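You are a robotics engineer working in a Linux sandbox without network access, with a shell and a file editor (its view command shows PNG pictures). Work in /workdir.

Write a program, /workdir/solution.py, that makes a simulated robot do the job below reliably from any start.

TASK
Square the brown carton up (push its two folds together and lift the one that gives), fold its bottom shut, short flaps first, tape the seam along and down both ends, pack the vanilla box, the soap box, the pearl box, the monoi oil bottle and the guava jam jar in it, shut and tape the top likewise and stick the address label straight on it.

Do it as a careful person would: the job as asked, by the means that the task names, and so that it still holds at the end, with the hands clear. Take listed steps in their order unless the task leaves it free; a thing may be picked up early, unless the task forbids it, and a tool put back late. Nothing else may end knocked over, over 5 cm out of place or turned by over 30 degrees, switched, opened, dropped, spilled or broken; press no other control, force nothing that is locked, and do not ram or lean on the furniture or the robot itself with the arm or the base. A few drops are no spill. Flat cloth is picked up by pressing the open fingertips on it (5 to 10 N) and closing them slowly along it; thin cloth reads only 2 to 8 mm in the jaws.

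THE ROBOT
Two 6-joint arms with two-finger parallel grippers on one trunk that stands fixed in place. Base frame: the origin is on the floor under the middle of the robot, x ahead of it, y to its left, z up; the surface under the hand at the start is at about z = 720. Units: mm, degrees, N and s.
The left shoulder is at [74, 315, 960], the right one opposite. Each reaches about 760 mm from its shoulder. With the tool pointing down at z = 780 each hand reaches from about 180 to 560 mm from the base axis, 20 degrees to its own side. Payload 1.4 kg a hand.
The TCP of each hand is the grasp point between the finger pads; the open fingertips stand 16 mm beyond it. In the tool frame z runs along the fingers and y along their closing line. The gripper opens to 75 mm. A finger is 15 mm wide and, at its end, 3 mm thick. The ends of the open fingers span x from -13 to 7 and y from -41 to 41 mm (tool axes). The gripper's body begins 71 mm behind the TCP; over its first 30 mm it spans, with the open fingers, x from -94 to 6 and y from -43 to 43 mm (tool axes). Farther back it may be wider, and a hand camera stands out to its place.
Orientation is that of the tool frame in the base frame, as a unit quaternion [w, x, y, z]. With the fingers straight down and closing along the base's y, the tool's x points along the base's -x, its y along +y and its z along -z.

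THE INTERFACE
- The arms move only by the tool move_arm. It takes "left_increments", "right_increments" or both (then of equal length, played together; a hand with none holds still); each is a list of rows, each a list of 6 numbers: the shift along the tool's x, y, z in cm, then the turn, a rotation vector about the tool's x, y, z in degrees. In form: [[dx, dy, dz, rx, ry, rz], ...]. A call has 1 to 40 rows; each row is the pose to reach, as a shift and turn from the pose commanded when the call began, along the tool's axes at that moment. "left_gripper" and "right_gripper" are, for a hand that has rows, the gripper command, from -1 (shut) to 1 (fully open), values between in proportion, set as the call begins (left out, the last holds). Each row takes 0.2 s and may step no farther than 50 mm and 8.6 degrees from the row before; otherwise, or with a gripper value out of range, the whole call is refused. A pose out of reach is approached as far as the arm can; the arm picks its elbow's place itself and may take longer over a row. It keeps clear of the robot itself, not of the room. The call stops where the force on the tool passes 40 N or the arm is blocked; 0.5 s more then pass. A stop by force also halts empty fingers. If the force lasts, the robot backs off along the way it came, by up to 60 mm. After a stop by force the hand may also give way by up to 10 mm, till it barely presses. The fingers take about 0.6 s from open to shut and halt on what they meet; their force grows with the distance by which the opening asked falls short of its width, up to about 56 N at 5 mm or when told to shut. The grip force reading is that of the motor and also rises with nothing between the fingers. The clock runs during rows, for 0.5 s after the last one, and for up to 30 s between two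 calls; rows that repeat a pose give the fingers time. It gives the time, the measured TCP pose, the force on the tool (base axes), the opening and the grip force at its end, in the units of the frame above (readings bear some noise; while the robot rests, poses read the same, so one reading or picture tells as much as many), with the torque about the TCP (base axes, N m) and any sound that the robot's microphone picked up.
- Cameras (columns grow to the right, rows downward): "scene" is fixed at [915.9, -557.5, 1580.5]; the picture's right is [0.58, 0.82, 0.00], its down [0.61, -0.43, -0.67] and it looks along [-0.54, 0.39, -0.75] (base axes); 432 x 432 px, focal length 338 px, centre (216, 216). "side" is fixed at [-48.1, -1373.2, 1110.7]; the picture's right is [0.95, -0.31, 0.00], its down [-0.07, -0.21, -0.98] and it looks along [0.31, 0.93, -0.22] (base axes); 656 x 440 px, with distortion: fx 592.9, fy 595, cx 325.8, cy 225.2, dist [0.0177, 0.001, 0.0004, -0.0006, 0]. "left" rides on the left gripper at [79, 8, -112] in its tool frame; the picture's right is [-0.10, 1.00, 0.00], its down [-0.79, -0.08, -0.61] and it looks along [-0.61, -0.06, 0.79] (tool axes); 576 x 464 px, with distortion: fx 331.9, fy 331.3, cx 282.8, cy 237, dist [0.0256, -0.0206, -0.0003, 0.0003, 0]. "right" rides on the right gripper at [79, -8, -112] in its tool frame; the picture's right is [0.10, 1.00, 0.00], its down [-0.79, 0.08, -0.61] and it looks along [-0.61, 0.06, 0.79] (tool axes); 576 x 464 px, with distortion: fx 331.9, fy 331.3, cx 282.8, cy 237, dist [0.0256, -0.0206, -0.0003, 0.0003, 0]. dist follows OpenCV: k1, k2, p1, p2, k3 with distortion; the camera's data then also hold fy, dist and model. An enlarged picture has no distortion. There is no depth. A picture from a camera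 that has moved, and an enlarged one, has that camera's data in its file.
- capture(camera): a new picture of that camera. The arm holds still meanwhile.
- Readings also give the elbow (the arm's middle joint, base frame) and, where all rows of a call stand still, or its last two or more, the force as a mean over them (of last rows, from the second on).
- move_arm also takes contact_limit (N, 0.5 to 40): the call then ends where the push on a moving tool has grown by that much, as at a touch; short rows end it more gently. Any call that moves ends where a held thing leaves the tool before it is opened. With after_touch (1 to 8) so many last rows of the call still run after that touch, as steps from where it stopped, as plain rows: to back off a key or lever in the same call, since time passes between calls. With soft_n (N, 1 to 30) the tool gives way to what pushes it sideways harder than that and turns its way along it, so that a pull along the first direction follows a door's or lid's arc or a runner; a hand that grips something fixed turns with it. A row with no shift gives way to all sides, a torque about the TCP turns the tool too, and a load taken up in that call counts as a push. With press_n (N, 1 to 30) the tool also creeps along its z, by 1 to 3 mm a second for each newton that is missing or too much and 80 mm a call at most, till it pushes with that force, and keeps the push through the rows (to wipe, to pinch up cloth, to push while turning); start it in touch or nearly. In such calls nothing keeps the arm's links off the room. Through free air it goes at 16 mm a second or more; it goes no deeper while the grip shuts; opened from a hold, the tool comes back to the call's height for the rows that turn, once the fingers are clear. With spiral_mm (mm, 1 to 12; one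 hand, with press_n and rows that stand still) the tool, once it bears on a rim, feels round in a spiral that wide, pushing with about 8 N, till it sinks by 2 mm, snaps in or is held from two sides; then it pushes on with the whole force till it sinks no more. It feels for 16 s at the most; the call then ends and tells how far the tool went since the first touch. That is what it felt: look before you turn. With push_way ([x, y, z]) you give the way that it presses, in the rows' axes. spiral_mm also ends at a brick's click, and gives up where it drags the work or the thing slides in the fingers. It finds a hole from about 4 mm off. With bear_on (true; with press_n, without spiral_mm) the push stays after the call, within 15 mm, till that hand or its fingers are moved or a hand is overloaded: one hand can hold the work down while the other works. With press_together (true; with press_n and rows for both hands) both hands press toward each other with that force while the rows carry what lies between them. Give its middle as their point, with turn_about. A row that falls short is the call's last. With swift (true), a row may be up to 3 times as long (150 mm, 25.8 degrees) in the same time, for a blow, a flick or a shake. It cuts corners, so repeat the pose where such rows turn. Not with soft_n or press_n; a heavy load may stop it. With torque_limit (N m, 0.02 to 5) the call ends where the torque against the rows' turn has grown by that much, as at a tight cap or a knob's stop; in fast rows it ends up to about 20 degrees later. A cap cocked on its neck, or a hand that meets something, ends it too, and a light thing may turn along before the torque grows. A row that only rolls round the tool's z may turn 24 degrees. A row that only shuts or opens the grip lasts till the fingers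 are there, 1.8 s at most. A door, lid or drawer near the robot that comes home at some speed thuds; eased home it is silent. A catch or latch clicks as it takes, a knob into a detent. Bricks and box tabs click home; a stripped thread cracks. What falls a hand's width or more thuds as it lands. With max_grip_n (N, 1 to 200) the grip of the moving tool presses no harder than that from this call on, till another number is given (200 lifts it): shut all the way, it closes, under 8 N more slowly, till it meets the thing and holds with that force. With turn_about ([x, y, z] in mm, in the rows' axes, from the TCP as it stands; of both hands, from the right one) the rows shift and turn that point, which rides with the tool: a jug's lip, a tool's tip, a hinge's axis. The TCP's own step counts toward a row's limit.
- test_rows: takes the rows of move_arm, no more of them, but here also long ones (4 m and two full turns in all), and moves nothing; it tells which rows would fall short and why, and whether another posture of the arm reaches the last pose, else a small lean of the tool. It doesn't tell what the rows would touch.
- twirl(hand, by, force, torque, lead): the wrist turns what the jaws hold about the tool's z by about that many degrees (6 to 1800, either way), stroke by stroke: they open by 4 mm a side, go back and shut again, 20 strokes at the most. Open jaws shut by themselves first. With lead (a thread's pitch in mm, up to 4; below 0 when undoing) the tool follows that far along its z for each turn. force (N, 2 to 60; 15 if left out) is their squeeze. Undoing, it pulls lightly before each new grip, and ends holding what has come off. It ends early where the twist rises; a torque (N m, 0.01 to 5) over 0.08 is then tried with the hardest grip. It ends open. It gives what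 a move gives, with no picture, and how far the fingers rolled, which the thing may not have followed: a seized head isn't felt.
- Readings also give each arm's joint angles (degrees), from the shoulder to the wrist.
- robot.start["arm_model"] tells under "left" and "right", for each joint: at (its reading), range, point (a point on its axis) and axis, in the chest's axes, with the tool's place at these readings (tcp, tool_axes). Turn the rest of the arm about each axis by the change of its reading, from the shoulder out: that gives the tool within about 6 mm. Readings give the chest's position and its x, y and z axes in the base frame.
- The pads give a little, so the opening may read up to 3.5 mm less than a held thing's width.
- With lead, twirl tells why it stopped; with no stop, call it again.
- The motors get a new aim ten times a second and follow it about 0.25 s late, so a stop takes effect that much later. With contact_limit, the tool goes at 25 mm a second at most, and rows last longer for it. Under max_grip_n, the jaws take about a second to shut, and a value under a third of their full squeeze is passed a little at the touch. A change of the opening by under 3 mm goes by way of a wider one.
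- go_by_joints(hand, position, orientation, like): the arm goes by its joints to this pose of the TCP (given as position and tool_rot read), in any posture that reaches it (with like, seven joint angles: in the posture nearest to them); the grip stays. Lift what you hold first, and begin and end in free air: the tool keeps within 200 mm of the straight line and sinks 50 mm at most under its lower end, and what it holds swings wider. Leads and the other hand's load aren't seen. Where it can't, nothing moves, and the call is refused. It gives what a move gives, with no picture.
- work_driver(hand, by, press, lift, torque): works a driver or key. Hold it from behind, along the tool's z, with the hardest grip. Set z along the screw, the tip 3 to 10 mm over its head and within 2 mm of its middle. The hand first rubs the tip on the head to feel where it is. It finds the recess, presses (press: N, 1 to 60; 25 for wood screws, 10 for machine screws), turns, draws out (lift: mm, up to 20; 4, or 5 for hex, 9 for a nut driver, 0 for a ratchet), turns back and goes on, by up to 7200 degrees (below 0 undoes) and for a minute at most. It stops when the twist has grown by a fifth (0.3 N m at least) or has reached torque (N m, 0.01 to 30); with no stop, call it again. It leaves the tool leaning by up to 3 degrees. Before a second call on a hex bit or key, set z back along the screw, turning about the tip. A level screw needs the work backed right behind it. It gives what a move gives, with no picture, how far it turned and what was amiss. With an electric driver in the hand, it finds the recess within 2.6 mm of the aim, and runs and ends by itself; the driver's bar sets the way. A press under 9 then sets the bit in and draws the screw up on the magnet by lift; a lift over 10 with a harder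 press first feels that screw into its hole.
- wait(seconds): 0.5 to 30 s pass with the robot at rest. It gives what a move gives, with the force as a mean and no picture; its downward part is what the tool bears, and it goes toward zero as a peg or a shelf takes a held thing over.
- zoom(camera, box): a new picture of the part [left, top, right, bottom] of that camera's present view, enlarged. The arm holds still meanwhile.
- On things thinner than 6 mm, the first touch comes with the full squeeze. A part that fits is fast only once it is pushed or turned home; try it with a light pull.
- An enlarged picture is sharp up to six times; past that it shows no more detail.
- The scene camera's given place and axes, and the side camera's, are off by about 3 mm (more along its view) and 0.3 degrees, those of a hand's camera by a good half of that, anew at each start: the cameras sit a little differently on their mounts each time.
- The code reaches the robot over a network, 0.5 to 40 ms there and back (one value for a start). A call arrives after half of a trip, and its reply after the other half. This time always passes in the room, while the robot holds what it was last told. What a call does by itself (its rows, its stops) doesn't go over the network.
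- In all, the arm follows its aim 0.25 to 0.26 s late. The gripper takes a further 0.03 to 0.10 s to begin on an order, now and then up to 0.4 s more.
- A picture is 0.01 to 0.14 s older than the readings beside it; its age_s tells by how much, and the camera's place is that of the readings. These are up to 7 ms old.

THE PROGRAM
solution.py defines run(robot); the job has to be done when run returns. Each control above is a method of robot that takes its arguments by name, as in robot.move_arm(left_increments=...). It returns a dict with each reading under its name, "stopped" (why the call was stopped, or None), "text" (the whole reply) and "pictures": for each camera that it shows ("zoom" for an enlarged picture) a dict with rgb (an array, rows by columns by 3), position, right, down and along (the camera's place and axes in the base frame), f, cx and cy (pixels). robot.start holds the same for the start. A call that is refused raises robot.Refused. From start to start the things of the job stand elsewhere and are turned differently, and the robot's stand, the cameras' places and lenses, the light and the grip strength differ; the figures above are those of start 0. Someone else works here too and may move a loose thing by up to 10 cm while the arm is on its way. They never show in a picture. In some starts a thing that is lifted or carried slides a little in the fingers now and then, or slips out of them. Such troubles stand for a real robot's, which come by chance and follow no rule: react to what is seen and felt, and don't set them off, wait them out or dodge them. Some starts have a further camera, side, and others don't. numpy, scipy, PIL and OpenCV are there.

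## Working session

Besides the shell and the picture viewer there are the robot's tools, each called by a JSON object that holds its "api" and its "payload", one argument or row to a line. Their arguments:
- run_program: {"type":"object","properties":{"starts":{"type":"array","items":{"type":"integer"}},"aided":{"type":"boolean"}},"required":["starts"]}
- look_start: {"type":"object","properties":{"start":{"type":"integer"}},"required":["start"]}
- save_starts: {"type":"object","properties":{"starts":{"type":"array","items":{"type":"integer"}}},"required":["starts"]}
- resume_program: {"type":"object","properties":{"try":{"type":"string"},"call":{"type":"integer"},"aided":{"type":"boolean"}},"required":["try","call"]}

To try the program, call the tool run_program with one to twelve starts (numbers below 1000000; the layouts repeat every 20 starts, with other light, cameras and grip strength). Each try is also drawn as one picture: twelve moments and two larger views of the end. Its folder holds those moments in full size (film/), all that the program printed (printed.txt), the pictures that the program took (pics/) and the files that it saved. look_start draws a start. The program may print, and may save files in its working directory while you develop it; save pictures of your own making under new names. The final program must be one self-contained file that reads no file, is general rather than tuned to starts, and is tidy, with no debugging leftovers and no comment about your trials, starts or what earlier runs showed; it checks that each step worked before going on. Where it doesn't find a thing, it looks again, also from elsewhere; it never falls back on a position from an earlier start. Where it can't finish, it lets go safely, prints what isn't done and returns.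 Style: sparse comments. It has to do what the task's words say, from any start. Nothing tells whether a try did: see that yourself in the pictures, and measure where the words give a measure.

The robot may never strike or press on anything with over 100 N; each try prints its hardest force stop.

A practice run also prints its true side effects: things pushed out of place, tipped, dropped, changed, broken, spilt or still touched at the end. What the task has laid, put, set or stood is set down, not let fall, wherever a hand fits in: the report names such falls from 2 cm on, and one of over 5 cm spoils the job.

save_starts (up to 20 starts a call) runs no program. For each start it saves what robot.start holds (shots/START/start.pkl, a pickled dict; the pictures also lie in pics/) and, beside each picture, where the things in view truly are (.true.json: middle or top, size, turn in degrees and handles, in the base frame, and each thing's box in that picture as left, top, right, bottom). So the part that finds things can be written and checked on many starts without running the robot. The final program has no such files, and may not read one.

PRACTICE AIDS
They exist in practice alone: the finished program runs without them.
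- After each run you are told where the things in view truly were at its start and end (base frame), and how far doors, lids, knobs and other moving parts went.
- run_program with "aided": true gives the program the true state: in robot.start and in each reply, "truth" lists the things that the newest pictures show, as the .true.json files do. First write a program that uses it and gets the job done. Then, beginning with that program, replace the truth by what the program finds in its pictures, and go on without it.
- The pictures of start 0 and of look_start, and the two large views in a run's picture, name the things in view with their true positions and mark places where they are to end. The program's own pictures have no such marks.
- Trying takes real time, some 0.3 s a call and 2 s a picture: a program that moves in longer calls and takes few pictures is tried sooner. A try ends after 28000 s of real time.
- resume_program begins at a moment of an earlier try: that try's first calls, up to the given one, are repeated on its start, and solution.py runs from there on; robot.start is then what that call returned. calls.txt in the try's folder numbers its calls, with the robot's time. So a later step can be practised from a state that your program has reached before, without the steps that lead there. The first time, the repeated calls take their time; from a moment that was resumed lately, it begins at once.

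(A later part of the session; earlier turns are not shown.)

```bash
cd /workdir; cat src/pack.py; cat tools/t44.py
```

```text
# Packing and labelling

FLOOR = TABLE + 6
# For each thing: its place in the carton and how far it leans as it goes in, then the height, width and force of the grip
SLOTS = {
    "vanilla box": ((48, -45, -11), 21, 36, 20),
    "soap box": ((78, 40, 12), 21, 46, 20),
    "pearl box": ((78, -30, -9), 23, 52, 20),
    "monoi oil bottle": ((-2, -45, -8), 60, 36, 30),
    "guava jam jar": ((15, -2, 0), 57, 38, 30),
}
# The pitches, and the shifts along the thing, with which it may be gripped
GRIPS = {
    "vanilla box": ((30, 38, 46), (0, 12)),
    "soap box": ((40, 34, 46), (-6, -14)),
    "pearl box": ((40, 34, 46), (-6, -14)),
    "monoi oil bottle": ((4, 9, 0), (0,)),
    "guava jam jar": ((7, 11, 4), (0,)),
}


def good_grasp(name, place, pitch, along, skew=0):
    return vec(*place[:2], TABLE + SLOTS[name][1]) + along * rz(place[2]) @ X, down(place[2] + skew, pitch)


def opening(name, skew=0):
    return 75 if skew else min(SLOTS[name][2] + 24, 75)


def slot_path(carton, name, pitch, along, turn, tilt):
    """From above the flaps down to the thing's place; it enters near the middle and tilted, for the sake of reach."""
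    (a, b, lean), height, width, _ = SLOTS[name]
    a, b = a + along, b - height * np.sin(np.radians(lean))
    height += FLOOR - TABLE + width / 2 * np.sin(np.radians(abs(lean)))

    def pose(a, b, up, tilt):
        return carton.floor(a, b, height + up), rz(carton.yaw) @ rx(lean * (up < 100)) @ down(turn, pitch + tilt)

    return [pose(a + 1.2 * tilt, 0, 215, tilt), pose(a + tilt, 0.2 * b, 145, 0.7 * tilt), pose(a + 0.5 * tilt, 0.8 * b, 78, 0.3 * tilt),
            pose(a, b, 20, 0), pose(a, b, 0, 0)]


def gapes(view, carton):
    """Whether the carton is open at the top, where a shut one is evenly bright; None if that is hidden."""
    points = np.array([carton.floor(a, b, HEIGHT + FLAP) for a in range(-105, 106, 15) for b in (-70, -55, -40, 40, 55, 70)])
    light = view.at(cv2.GaussianBlur(np.float32(view.rgb), (0, 0), 2), points).sum(1)[view.at(view.clear, points) > 0]
    return np.percentile(light, 10) < 0.7 * np.percentile(light, 90) if len(light) > 45 else None


def label_grasp(place, turn, roll, inward=12, up=1.0):
    return tip(vec(*place[:2], TABLE + 75 + up) + rz(place[2]) @ X * (inward - 57), down(place[2] + turn, 60) @ rz(roll))


# The label hangs from the fingers: its far end touches first, then it is bowed down. Along, height and pitch.
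LAYING = ((-25, 110, 62), (-25, 80, 62), (-25, 66, 62), (-32, 55, 62), (-42, 42, 62), (-50, 26, 60), (-54, 16, 56))
LEAVING = ((-62, 15, 56), (-70, 16, 56), (-80, 18, 56), (-105, 22, 56))
LABEL_B = 37


def label_pose(carton, turn, roll, a, height, pitch):
    return tip(carton.top(a, LABEL_B, height), down(carton.yaw + turn, pitch) @ rz(roll), TIP * X)


def dab_pose(carton, way, lean, turn, height, a=28, b=LABEL_B):
    return touching(carton.top(a, b, height), leaning(carton.yaw + way, lean) @ down(carton.yaw + turn), Z)


class Packer(Taper):
    def plan_pick(self, side, name, *grip):
        """The heading from which the thing is best gripped so, and the room that leaves."""
        def score(yaw):
            pose = good_grasp(name, vec(*place[:2], yaw), *grip)
            return self.room({side: [pose, hover(pose), shifted(pose, 70 * Z)]}, opening(name, *grip[2:]), ("table", name), True)

        place, period = self.places[name], KINDS[name].period
        return self.choose(score, place[2] + np.arange(0, 360, period) if period else heading(place - base(side)) + vec(0, 25, -25, 50, -50, 75, -75))

    def plan_slot(self, carton, side, name, pitch, along):
        panels = carton.blocks()[:8]

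        def score(turn, tilt):
            return self.room({side: slot_path(carton, name, pitch, along, turn, tilt)}, SLOTS[name][2] + 8, alone=True, also=panels) + 8

        return self.choose(score, (0,), (0, 12, 24), cost=lambda turn, tilt: 0.1 * tilt)

    def slot_room(self, carton, side, *names):
        for name in names:
            yield self.choose(lambda *grip: self.plan_slot(carton, side, name, *grip)[1], *GRIPS[name])[1]

    def plan_pack(self, side, name):
        def score(*grip):
            yield self.plan_pick(side, name, *grip)[1]
            yield self.plan_slot(self.carton, side, name, *grip)[1]

        return self.choose(score, *GRIPS[name])

    def take_good(self, side, name, grip):
        self.places[name][2] = self.plan_pick(side, name, *grip)[0][0]
        return self.pick(side, name, lambda place: good_grasp(name, place, *grip), opening(name, *grip[2:]), *SLOTS[name][2:])

    def restage(self, side, name):
        """Moves a thing to where it can be gripped as its place in the carton needs; closing jaws turn what lies askew."""
        def score(x, y, turn):
            self.places[name] = place = vec(x, y, heading(vec(x, y, 0) - base(side)) + turn)
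            pose = good_grasp(name, place, *grip[:2])
            yield self.distance(placed(KINDS[name].filling, *standing(place)), (name,)) - 10
            yield self.room({side: [pose, shifted(pose, 100 * Z)]}, 70, ("table", name), True)
            yield self.plan_pack(side, name)[1]

        start, long = self.places[name], KINDS[name].size[0] > 100
        grip = self.choose(lambda *grip: self.plan_pick(side, name, *grip)[1], (10, 20, 30, 40, 47), (0, -25, 25, -45)[:4 * long or 1], (0, -15, 15, -30, 30)[:5 * long or 1],
                           cost=lambda pitch, along, skew: 0.1 * (pitch + abs(along) + 2 * abs(skew)))[0]
        next(score(*self.choose(score, self.edge + vec(45, 80, 120, 160, 200, 250), SIGN[side] * vec(330, 280, 380, 430, 230, 480, 530, 180), (0, 30, -30))[0]))
        place, self.places[name] = self.places[name], start
        if self.take_good(side, name, grip):
            self.put(side, name, place, opening(name))
            return True

    def stow(self, side, name, grip):
        def plan():
            option = self.plan_slot(self.carton, side, name, *grip)[0]
            return {side: slot_path(self.carton, name, *grip, *option)[0]}, option

        option = self.approach(plan, None)
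        planned = slot_path(self.carton, name, *grip, *option)
        self.go(side, planned[0])
        self.settle(side)
        self.go(side, planned[1], speed=80)
        for along in (0, -8, 8, 0):
            path = [shifted(pose, along * self.carton.outward(1)) for pose in planned]
            self.go(side, path[2:4], speed=80)
            if self.lower(side, path[4]):
                break
            self.arm[side].bias = np.zeros(6)
        self.let_go(side, SLOTS[name][2] + 8)
        self.go(side, path[3::-1], speed=100)

    def pack(self, side, name):
        staged = 0
        for _ in range(10):
            grip, room = self.plan_pack(side, name)
            try:
                if room < 3 - 4 * staged:
                    staged += bool(self.restage(side, name))
                elif self.take_good(side, name, grip):
                    return self.stow(side, name, grip)
            except Slipped:
                self.find_dropped(side, name)
        raise Trouble("the %s is not packed" % name)

    def turn_over(self):
        for _ in range(4):
            before = self.carton
            self.turn_carton(OVER, lambda carton: self.slot_room(carton, "right", "vanilla box"),
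                             self.edge_range(400, 110), (-40, 0, -80, 40), (0, 10, -10))
            self.carton.flaps[1] = 90
            self.home()
            self.see_carton(loose=(1.5, 8, 1), others=[self.carton.moved(before.place)])
            turned = gapes(self.zoom(self.carton.top(0, 0, 0), 220), self.carton)
            if turned or (turned is None and gapes(self.look("right", self.carton.top(0, 0, FLAP), 300, 0, 22), self.carton)):
                return
            self.note_carton(before.moved(self.carton.place))
        raise Trouble("the carton does not turn over")

    def pack_all(self):
        """The right hand puts the vanilla box at the far end; the carton is then turned about for the left hand."""
        names = list(SLOTS)
        for side, some, yaw in (("right", names[:1], 0), ("left", names[1:], -180)):
            s = SIGN[side]
            self.note_carton(self.carton.facing(yaw))
            self.bring(lambda carton: self.slot_room(carton, side, *some[::-1]),
                       self.edge_range(400, 100), s * vec(100, 60, 140, 20, -20, 180), -s * vec(30, 20, 40, 10, 50), lift=0)
            for name in some:
                self.pack(side, name)

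    def to_short(self):
        self.bring(self.short_room, self.edge_range(400, 95), (0, 30, -30, 60, -60), (-90, -80, -100), lift=0)

    def plan_dab(self, carton, turn, roll):
        lefts = [label_pose(carton, turn, roll, *at) for at in (LAYING[-1], LEAVING[-1])]
        ranges = (90, 120, 60), (36,), (60, 30, 90)
        return self.choose(lambda *option: self.room({"left": lefts, "right": [dab_pose(carton, *option, h) for h in (0, 0)]}, {"left": 10, "right": 0}) - 10,
                           *ranges, enough=10)

    def plan_label(self, carton):
        def score(turn, roll):
            grasp = label_grasp(self.places["label"], turn, roll)
            yield self.room({"left": [grasp, hover(grasp), shifted(grasp, 120 * Z)]}, 22, ("label", "table", "carton"), True, [carton.bulk()])
            yield self.room({"left": [label_pose(carton, turn, roll, *at) for at in LAYING[::3] + LEAVING[-1:]]}, 10, alone=True)
            yield self.plan_dab(carton, turn, roll)[1]

        return self.choose(score, (0, -12, 12), (90, -90), enough=10, cost=lambda turn, roll: 0.3 * abs(turn) + (roll < 0))

    def to_label(self):
        self.note_carton(self.carton.facing(0))
        if self.plan_label(self.carton)[1] < 5:
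            self.turn_carton(SLIDE, lambda carton: [self.plan_label(carton.moved(flaps=self.carton.flaps))[1] + 3],
                             self.edge_range(430, 110), (40, 0, 80, -40, 120), (-15, -5, -25, 5))
            self.carton.flaps[:] = 90
            self.see_carton(loose=(1, 1, 1))

    def take_label(self):
        for _ in range(4):
            turn, roll = self.plan_label(self.carton)[0]
            self.arrive({"left": hover(label_grasp(self.places["label"], turn, roll))}, 22)
            if self.see_thing("left", "label"):
                break
        place = self.places["label"]
        self.go("left", label_grasp(place, turn, roll, -15, 4), speed=80)
        self.settle("left")
        self.go("left", label_grasp(place, turn, roll), speed=40)
        self.settle("left")
        self.grip("left", 0, 30)
        self.go("left", [label_grasp(place, turn, roll, *at) for at in ((9, 16), (2, 41), (-18, 120))], speed=35)
        self.left.held = beads((0, 0, 10), vec(80, 0, -67) @ down(0, 60) @ rz(roll), 30)
        return turn, roll

    def lay_label(self, turn, roll):
        """Lays the label on a long flap; the right hand holds it there while the left draws out of the glue."""
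        self.approach(lambda: ({"left": label_pose(self.carton, turn, roll, *LAYING[0])}, None), None, loose=(1, 1, 1))
        carton = self.carton
        self.go("left", label_pose(carton, turn, roll, *LAYING[1]))
        self.settle("left")
        self.go("left", [label_pose(carton, turn, roll, *at) for at in LAYING[2:]], speed=30, hold=1)
        self.left.held = NOTHING
        dab = self.plan_dab(carton, turn, roll)[0]
        self.travel("right", dab_pose(carton, *dab, 45, b=-20), 0)
        self.go("right", [dab_pose(carton, *dab, 35), dab_pose(carton, *dab, 12)], speed=80)
        self.settle("right")
        self.right.push = -8 * Z, TIP
        self.go("right", dab_pose(carton, *dab, 0), speed=30, hold=2)
        self.grip("left", 10)
        self.go("left", [label_pose(carton, turn, roll, *at) for at in LEAVING], speed=20)
        self.go("left", shifted(self.left.aim, rz(carton.yaw) @ vec(-10, 60, 50)))
        self.home("left")
        self.relax()
        self.go("right", dab_pose(carton, *dab, 70))
        self.home("right")

    def press_label(self, place):
        def pose(option, height, along):
            return dab_pose(self.carton, *option, height, a + along, b)

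        a, b, _ = (place - self.carton.place) * [1, 1, 0] @ rz(self.carton.yaw)
        option = self.choose(lambda *option: self.room({"right": [pose(option, height, along) for height in (0, 45) for along in (-48, 48)]}, alone=True),
                             (90, 60, 30), (36,), (60, 30, 90))[0]
        self.travel("right", pose(option, 45, 48), 0)
        for along in np.linspace(48, -48, 6):
            self.go("right", pose(option, 12, along), speed=80)
            self.right.push = -6 * Z, TIP
            self.go("right", pose(option, 0, along), speed=30, hold=2)
            self.relax()
            self.go("right", pose(option, 15, along))
        self.go("right", pose(option, 70, -48))
        self.home()

    def label(self):
        for _ in range(3):
            self.lay_label(*self.take_label())
            middle = self.carton.top(0, LABEL_B, 0)
            views = [self.zoom(middle, 170), self.look("left", middle, 300, 0, -10)]
            self.home()
            place, quality = find(views, "label", (*middle[:2], self.carton.yaw), (60, 60, 180), middle[2] - 75)
            if quality > FOUND:
                self.press_label(place)
                if abs(wrap(place[2] - self.carton.yaw, 90)) > 10:
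                    raise Trouble("the label is askew")
                return
        raise Trouble("the label is not on the carton")

    def give_up(self):
        """Takes the hands off the work, puts back what they hold and clears them away."""
        self.relax()
        for side, arm in self.arm.items():
            self.go(side, shifted(arm.pose, 50 * Z), None if arm.load else max(arm.width, 30), speed=60)
        for side, arm in self.arm.items():
            if arm.load:
                self.put(side, arm.thing, self.gun_rest if arm.thing == "tape gun" else self.places[arm.thing], 75)
        self.home()
"""find() on every logged search: t44.py [names]"""
exec(open('tools/common.py').read())
import re as _re
CASES=[]
for d in sorted(glob.glob('runs/064_*')+glob.glob('runs/068_*')+glob.glob('runs/076_*')):
    seen=set()
    for l in open(d+'/log.txt'):
        m=_re.match(r'  find (.*?) \[(.*?)\] ([\d.-]+) v(\[.*\])',l)
        if m and (m[1],m[4]) not in seen and '62' not in d[-2:]: seen.add((m[1],m[4]));CASES.append((d[5:],m[1],eval(m[4]),float(m[3])))
def case(run,name,ids):
    V=views(run,ids);T=V[-1].T;t=T.get({'label':'address label','tape gun':'blue tape gun'}.get(name,name))
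    if t is None or t['centre'][2]>800 or (t.get('tilt',0)>20 and name!='label'): return None
    return V,trueplace(T,name)
def test(names,wide=True):
    rng=np.random.default_rng(0)
    for name in names:
        out=[];t0=time.time()
        for run,n,ids,q0 in CASES:
            if n!=name: continue
            c=case(run,n,ids)
            if c is None: continue
            V,t=c;per=KINDS[name].period
            p,q=find(V,name,t+np.r_[rng.uniform(-60,60,2),rng.uniform(-90,90)],(150,150,180))
            out.append((np.hypot(*(p-t)[:2]),abs(wrap(p[2]-t[2],per)) if per else 0,q,run[-2:]+':'+str(ids[0])))
        a=np.array([o[:3] for o in out])
        print(name,len(a),'err med %.1f p90 %.1f'%tuple(np.percentile(a[:,0],(50,90))),'q p10 %.2f med %.2f'%tuple(np.percentile(a[:,2],(10,50))),'%.2fs'%((time.time()-t0)/len(a)),' '.join('%s e%d/%d q%.2f'%(o[3],*o[:3]) for o in out if o[0]>7 or o[1]>5 or o[2]<0.36))
if __name__=='__main__': test(sys.argv[1:] or list(KINDS)[:7])
```

```bash
cd /workdir; cat src/work.py; cat src/job.py; cat src/eyes.py
```

```text
# Keeping track of the carton and the things

FOUND = 0.33
STATIONS = ((340, 0, 0), (330, -55, 28), (330, 45, 20), (430, -25, -10), (300, 40, -10), (380, -30, 38), (260, -80, 10))
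SKIN = np.array(list(itertools.product(np.linspace(-1, 1, 9), (0,), np.linspace(-1, 1, 4))))


def offset(a, b, period=360):
    """How far two places are apart, a degree counting as 2 mm."""
    return max(np.linalg.norm((a - b)[:2]), 2 * abs(wrap(a[2] - b[2], period)) if period else 0)


def hover(pose):
    """A pose above a grasp from which the hand's camera sees the thing."""
    return shifted(backed(pose, 55), 50 * Z)


class Bench(Looker):
    def __init__(self, robot):
        super().__init__(robot)
        self.carton = self.edge = self.gun_rest = None
        self.places, self.gun_fell = {}, False

    def note_carton(self, carton):
        self.carton = carton
        self.blocks["carton"] = [carton.bulk()]

    def note(self, name, place):
        self.places[name] = place
        self.blocks[name] = KINDS[name].blocks(place)

    def free(self, carton):
        """How far the carton is from the other things and, with a little overhang, from the table's edge."""
        points = np.vstack([centre + (SKIN * half) @ R.T for centre, R, half in carton.blocks()])
        foot = points[points[:, 2] < TABLE + 12, 0].min() - self.edge
        return min(self.distance(np.column_stack([points, np.full(len(points), 3)]), ("carton",)), foot + 40)

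    def match_carton(self, views, guesses, loose):
        """The carton in these views, or None; the first guess is the likeliest."""
        def fit(start, *reaches):
            return fit_carton(views, start, (0.2, 0.2, 0.2) if start.walls < 5 else loose, reaches)

        def best():
            return max(fits, key=lambda found: support(views, found[0]))

        fits = [fit(guesses[0], 16, 9, 5, 3)]
        if fits[0][1] < 0.75:
            fits += [fit(rough_carton(views, guess, (130, 130, 36)), 12, 7, 5, 3) for guess in guesses]
        if best()[0].walls > 5 and (max(loose) > 10 or (best()[1] < 0.75 and max(loose) > 1)):
            fits.append(fit(scan_angles(views, best()[0]), 7, 5, 3))
        carton, share, doubt = best()
        return carton if share > (0.6 if offset(carton.place, guesses[0].place) < 12 else 0.72) and doubt < 1.5 else None

    def see_carton(self, *hands, loose=(1.5, 6, 4), others=(), just_seen=False):
        """Finds the carton anew, if need be from elsewhere; tells how far it was from where it was thought to be."""
        guess = self.carton
        middle = guess.bulk()[0]
        views = [self.zoom(middle, 290)] + [self.shoot(side) for side in hands if not self.arm[side].laden]
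        carton, went = self.match_carton(views, [guess, *others], loose), 0
        if carton is None and just_seen and support(views, guess, within=5) >= 0:
            return 0
        for turn in (0, 35, -35):
            if carton is None:
                views = [self.look(side, middle, 430, turn, 10) for side, arm in self.arm.items() if not len(arm.held)]
                self.home()
                carton, went = self.match_carton([self.zoom(middle, 350)] + views, [guess, *others], loose), 100
        if carton is None:
            raise Trouble("the carton is not to be found")
        self.note_carton(carton)
        return max(offset(carton.place, guess.place), went)

    def approach(self, plan, width=0, **options):
        """Takes the hands to the poses that the plan gives first, till the carton is still where the plan had it."""
        for attempt in range(5):
            goals, choice = plan()
            self.arrive(goals, width)
            if self.see_carton(*goals, just_seen=attempt > 0, **options) < 18:
                return choice
        raise Trouble("the carton does not stay in its place")

    def search(self, side, names, around, span, views):
        """Notes where these things are, and looks from elsewhere for those that the views don't show."""
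        stations = [(dx, turn) for turn in (0, 40, -40) for dx in (-0.45, 0.45)]
        names = list(names)
        while True:
            for name in list(names):
                place, quality = find(views, name, around, (*span, 180))
                twins = [n for n in self.places if n != name and n in self.blocks and offset(self.places[n], place, 0) < 28]
                if quality > FOUND and not twins:
                    self.note(name, place)
                    names.remove(name)
            if not names:
                return
            if not stations:
                raise Trouble("not to be found: " + ", ".join(names))
            dx, turn = stations.pop(0)
            views = views[-1:] + [self.look(side, vec(around[0] + dx * span[0], around[1], TABLE + 30), 380, turn, 0)]

    def see_thing(self, side, name):
        """Looks for a thing from where the hand is, then from elsewhere; True if it was about where it was thought to be."""
        guess, period, aim, view = self.places[name], KINDS[name].period, self.arm[side].aim, self.shoot(side)
        place, quality = find([view], name, guess, (21, 21, 16))
        if quality < FOUND + 0.1:
            self.search(side, [name], guess, (150, 150), [view, self.zoom(vec(*guess[:2], TABLE + 30), 220)])
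            place = self.places[name]
        self.note(name, vec(*place[:2], guess[2] + (period and wrap(place[2] - guess[2], period))))
        return offset(place, guess, period) < 30 and apart(aim, self.arm[side].aim)[0] < 1

    def pick(self, side, name, grasp, opening, width, force):
        """Tries to take hold of a thing, by the grasp for its place, and to lift it a little."""
        arm, kind = self.arm[side], KINDS[name]
        self.arrive({side: hover(grasp(self.places[name]))}, opening)
        if not self.see_thing(side, name):
            return False
        place = self.places[name]
        pose = grasp(place)
        self.go(side, [shifted(backed(pose, 15), 35 * Z), shifted(pose, 25 * Z)], speed=100)
        self.settle(side)
        self.go(side, pose, speed=50)
        self.settle(side)
        arm.hold = relative(arm.pose, standing(place + wrap(heading(arm.pose[1][:, 1]) - place[2], 90) * Z))
        if abs(self.grip(side, 0, force) - width + 1.5) > 5:
            self.grip(side, opening)
            self.go(side, [shifted(pose, 45 * Z), hover(pose)])
            return False
        arm.thing, arm.load, arm.held = name, (kind.weight * Z, arm.hold[0] + arm.hold[1] @ kind.middle), kind.balls(arm.hold)
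        del self.blocks[name]
        self.go(side, shifted(pose, 40 * Z), speed=60)
        self.go(side, shifted(pose, 100 * Z), speed=100)
        return True

    def find_dropped(self, side, name):
        arm = self.arm[side]
        p, R = arm.pose
        under = (p + R @ arm.hold[0]) * [1, 1, 0]
        self.relax(side)
        self.let_go(side, 60)
        self.go(side, shifted(arm.aim, 50 * Z))
        self.blocks[name] = [(under + TABLE * Z, np.eye(3), vec(1, 1, 0) * KINDS[name].size[0] / 2 + 70 * Z)]
        views = [self.look(side, under + (TABLE + 30) * Z, 380), self.zoom(under + (TABLE + 30) * Z, 260)]
        self.search(side, [name], under, (170, 170), views)

    def let_go(self, side, opening):
        self.grip(side, opening)
        self.arm[side].load, self.arm[side].held = None, NOTHING

    def lower(self, side, pose):
        """Sets down what the hand holds, from just above this pose; False if it is held up on the way."""
        arm = self.arm[side]
        self.settle(side)
        load, arm.load = arm.load, None
        self.go(side, shifted(pose, -1.5 * Z), speed=35, hold=1)
        arm.load = load
        return arm.pose[0][2] < pose[0][2] + 10

    def put(self, side, name, place, opening):
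        pose = carrying(self.arm[side].hold, *standing(place))
        self.arrive({side: shifted(pose, 100 * Z)})
        self.go(side, shifted(pose, 20 * Z), speed=100)
        self.lower(side, pose)
        self.let_go(side, opening)
        self.note(name, place)
        self.go(side, [shifted(pose, 45 * Z), hover(pose)], speed=100)

    def calibrate_arms(self):
        """Looks at the flat carton from several sides with each hand, which shows how far the readings are off."""
        for _ in range(3):
            middle = self.carton.floor(0, -85, 10)
            self.scene_error = np.zeros(6)
            views = [self.zoom(middle, 290)]
            for side, s in SIGN.items():
                views += [self.look(side, middle + 70 * s * Y * (turn < 0), far, s * turn, pitch) for far, turn, pitch in STATIONS]
                self.home(side)
            moved = self.see_carton()
            sightings = [(view, (view.p, view.R), locate_camera(view, self.carton)) for view in views]
            sightings = [sighting for sighting in sightings if sighting[2] is not None]
            if moved < 18 and all(sum(view.name == side for view, _, _ in sightings) >= 4 for side in SIGN):
                cal, self.scene_error, carton = calibrate(sightings, self.carton)
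                self.note_carton(carton)
                for side, arm in self.arm.items():
                    q = arm.motor(*arm.aim)
                    arm.cal = cal[side]
                    arm.aim = true_pose(side, q, 0, arm.cal)
                return [view for view, _, _ in sightings]
        raise Trouble("the hands' cameras do not show the carton clearly")

    def survey(self):
        self.blocks["unknown"] = [(vec(500, 0, TABLE + 40), np.eye(3), vec(400, 700, 42))]
        wholes = [self.masked(self.scene)]
        self.home()
        wholes.insert(0, self.zoom(vec(450, 0, TABLE), 3000))
        self.edge = table_edge(wholes)
        self.note_carton(rough_carton(wholes, Carton((self.edge + 170, 70, 0)), (110, 220, 36)))
        foot = vec(self.edge + 390, self.carton.floor(0, -60, 0)[1], 0)
        self.blocks["poster"] = poster_blocks(foot - 25 * X)
        self.see_carton()
        views = self.calibrate_arms()
        self.edge = table_edge(wholes + views, self.carton.bulk())
        self.blocks["poster"] = poster_blocks(poster_foot(views, foot))
        for side, names, across in (("left", ["label", "guava jam jar", "monoi oil bottle", "soap box", "pearl box"], 370),
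                                    ("right", ["tape gun", "vanilla box"], -400)):
            around = vec(self.edge + 210, foot[1] + across, 0)
            views = [self.look(side, around + vec(dx, 0, TABLE + 30), 400, 0, -5) for dx in (-100, 70)]
            self.home(side)
            self.search(side, names, around, (220, 260), [self.zoom(around + (TABLE + 30) * Z, 300)] + views)
        del self.blocks["unknown"]
        self.gun_rest = self.places["tape gun"]


STAGES = (
    ("squaring the carton", ("survey", "square")),
    ("folding its bottom shut", ("stand_up", "fold_short")),
    ("taping the bottom", ("to_taping", "seal")),
    ("packing", ("turn_over", "pack_all")),
    ("shutting the top", ("to_short", "fold_short")),
    ("taping the top", ("to_taping", "seal")),
    ("labelling", ("to_label", "label")),
)


def run(robot):
    packer = Packer(robot)
    for k, (_, steps) in enumerate(STAGES):
        try:
            for step in steps:
                getattr(packer, step)()
        except (Trouble, robot.Refused) as trouble:
            print("Stopped: %s. Not done: %s." % (trouble, ", ".join(what for what, _ in STAGES[k:])))
            try:
                packer.give_up()
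            except (Trouble, robot.Refused) as trouble:
                print("The hands are not clear: %s." % trouble)
            return
    print("The parcel is packed, taped and labelled.")


# Cameras and calibration

HAND_SHAPES = (np.array([(7, 0, 16), (-13, 0, 16), (7, 3, 16), (-13, 3, 16), (7, 10, -20), (7, 0, -62), (7, 28, -62), (-60, 0, -35),
                         (-60, 14, -35), (-100, 0, -55), (-100, 28, -62)], float), corners((vec(-44, 0, -80), np.eye(3), vec(54, 46, 20))))
CAL_SPREAD = vec(0.5, 0.5, 0.5, 2.2, 0.9, 1.4, 12, 12, 12, 0.5, 0.7, 1.7, 1.7, 1.7, 0.2, 0.2, 0.2)


def camera_pose(side, q, lag, mount, cal):
    p, R = true_pose(side, q, lag, cal)
    return p + R @ (mount[0] + cal[11:14]), R @ from_rotvec(cal[14:]) @ mount[1]


class Looker(Mover):
    def __init__(self, robot):
        super().__init__(robot)
        self.scene = View(robot.start["pictures"]["scene"], "scene")
        self.scene_error = np.zeros(6)
        self.mount = {}
        for side in SIGN:
            view, (p, R) = View(robot.start["pictures"][side], side), pose_of(robot.start, side)
            self.mount[side] = R.T @ (view.p - p), R.T @ view.R
            self.homes[side] = home_pose(side, max((0, 17, 35, 55), key=lambda swing: self.in_sight(side, swing) - swing / 1000))

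    def in_sight(self, side, swing):
        """How much of the room in which the carton stands the scene camera sees past a resting arm."""
        view = View(self.robot.start["pictures"]["scene"], "scene")
        view.hide_balls(self.arm[side].balls(home_pose(side, swing), 75))
        return view.at(view.clear, np.mgrid[230:561:33, -220:161:38, 730:921:38].reshape(3, -1).T).mean()

    def masked(self, view):
        for side, arm in self.arm.items():
            if side == view.name:
                p, R = arm.pose
                for shape in (HAND_SHAPES[0] + arm.width / 2 * Y, (HAND_SHAPES[0] + arm.width / 2 * Y) * [1, -1, 1], HAND_SHAPES[1]):
                    view.hide(p + shape @ R.T, 9)
                view.hide_balls(placed(arm.held, p, R))
            else:
                view.hide_balls(arm.balls())
        return view

    def zoom(self, point, radius):
        """An enlarged picture of the scene camera, about that point."""
        whole = self.scene
        half = np.clip(radius * whole.scale(point), whole.size[1] / 12, whole.size[1] / 2) * whole.size / whole.size[1]
        middle = np.clip(whole.project(point), half, whole.size - half)
        box = [int(round(v)) for v in (*(middle - half), *(middle + half))]
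        view = View(self.robot.zoom(camera="scene", box=box)["pictures"]["zoom"], "scene")
        view.p, view.R = nudged((view.p, view.R), self.scene_error)
        return self.masked(view)

    def shoot(self, side):
        arm = self.arm[side]
        view = View(self.robot.capture(camera=side)["pictures"][side], side)
        view.state = arm.q, arm.lag, self.mount[side]
        view.p, view.R = camera_pose(side, *view.state, arm.cal)
        return self.masked(view)

    def facing(self, side, point, R, distance):
        """The pose with these axes from which the hand's camera has the point just above the fingers."""
        offset, axes = self.mount[side]
        return point - R @ (offset + distance * unit(axes @ vec(0, -0.3, 1))), R

    def lookout(self, side, point, distance, turn=0, pitch=5):
        way = heading(point - base(side)) + turn

        def pose(extra, lean, far):
            return self.facing(side, point, down(way + extra, pitch + lean), distance + far)

        def score(*option):
            return self.room({side: [pose(*option)]}, 75, (), True)

        return pose(*self.choose(score, (0, -20, 20, -40, 40, -65, 65), (0, -12, 12, 25, -25), (0, -40, 50, 100, 160), enough=45,
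                                 cost=lambda extra, lean, far: 0.1 * abs(extra) + 0.2 * abs(lean) + 0.05 * abs(far))[0])

    def look(self, side, point, distance=300, turn=0, pitch=5):
        self.arrive({side: self.lookout(side, point, distance, turn, pitch)}, 75)
        return self.shoot(side)


def locate_camera(view, carton):
    """Puts the camera where the carton's edges say; gives the information on its pose, or None."""
    blocks, pose, x = carton.blocks(), (view.p, view.R), np.zeros(6)
    hand = view.name in SIGN
    for reach in (60, 40, 24, 14, 8, 4, 3, 3) if hand else (12, 6, 4, 3, 3):
        edges = Edges(view, blocks, spacing=8).match(reach)
        if len(edges.uv) < 40:
            return None
        x, H = solve(lambda x: edges.miss(blocks, nudged(pose, x)), edges.weight, x, np.zeros(6),
                     vec(9, 9, 9, 3, 3, 3) / (1 if hand else 3), max(reach / 3, 1.0))
        view.p, view.R = nudged(pose, x)
    return H if edges.hits(1.5)[edges.outer].mean() > 0.5 else None


def calibrate(sightings, carton):
    """Fits both arms, the scene camera and the carton's place to where each picture of it was truly taken from."""
    noise = np.diag(vec(0.9, 0.9, 0.9, 0.17, 0.17, 0.17) ** 2)
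    whiten = [np.linalg.cholesky(np.linalg.inv(np.linalg.inv(H + 1e-6 * np.eye(6)) + noise * (view.name in SIGN))).T
              for view, _, H in sightings]
    spread = np.r_[CAL_SPREAD, CAL_SPREAD, 3.5, 3.5, 3.5, 0.3, 0.3, 0.3, 30, 30, 5]
    rest = {side: joints(side, vec(350, 270 * s, 800), down())[0] for side, s in SIGN.items()}

    def miss(x):
        cal, turn, out = {"left": x[:17], "right": x[17:34]}, rz(x[42]), []
        for (view, given, _), W in zip(sightings, whiten):
            model = camera_pose(view.name, *view.state, cal[view.name]) if view.name in SIGN else nudged(given, x[34:40])
            seen = carton.centre + vec(*x[40:42], 0) + turn @ (view.p - carton.centre), turn @ view.R
            out.append(W @ difference(model, seen))
        return np.concatenate(out + [(true_pose(side, q, 0, cal[side])[0] - forward(side, q)[0]) / 2 for side, q in rest.items()])

    x = np.zeros(43)
    for soft in (30, 8, 3):
        x, _ = solve(miss, np.full(len(miss(x)), soft ** 2), x, np.zeros(43), spread, soft, 2)
    return {"left": x[:17], "right": x[17:34]}, x[34:40], carton.moved(carton.place + x[40:])
```

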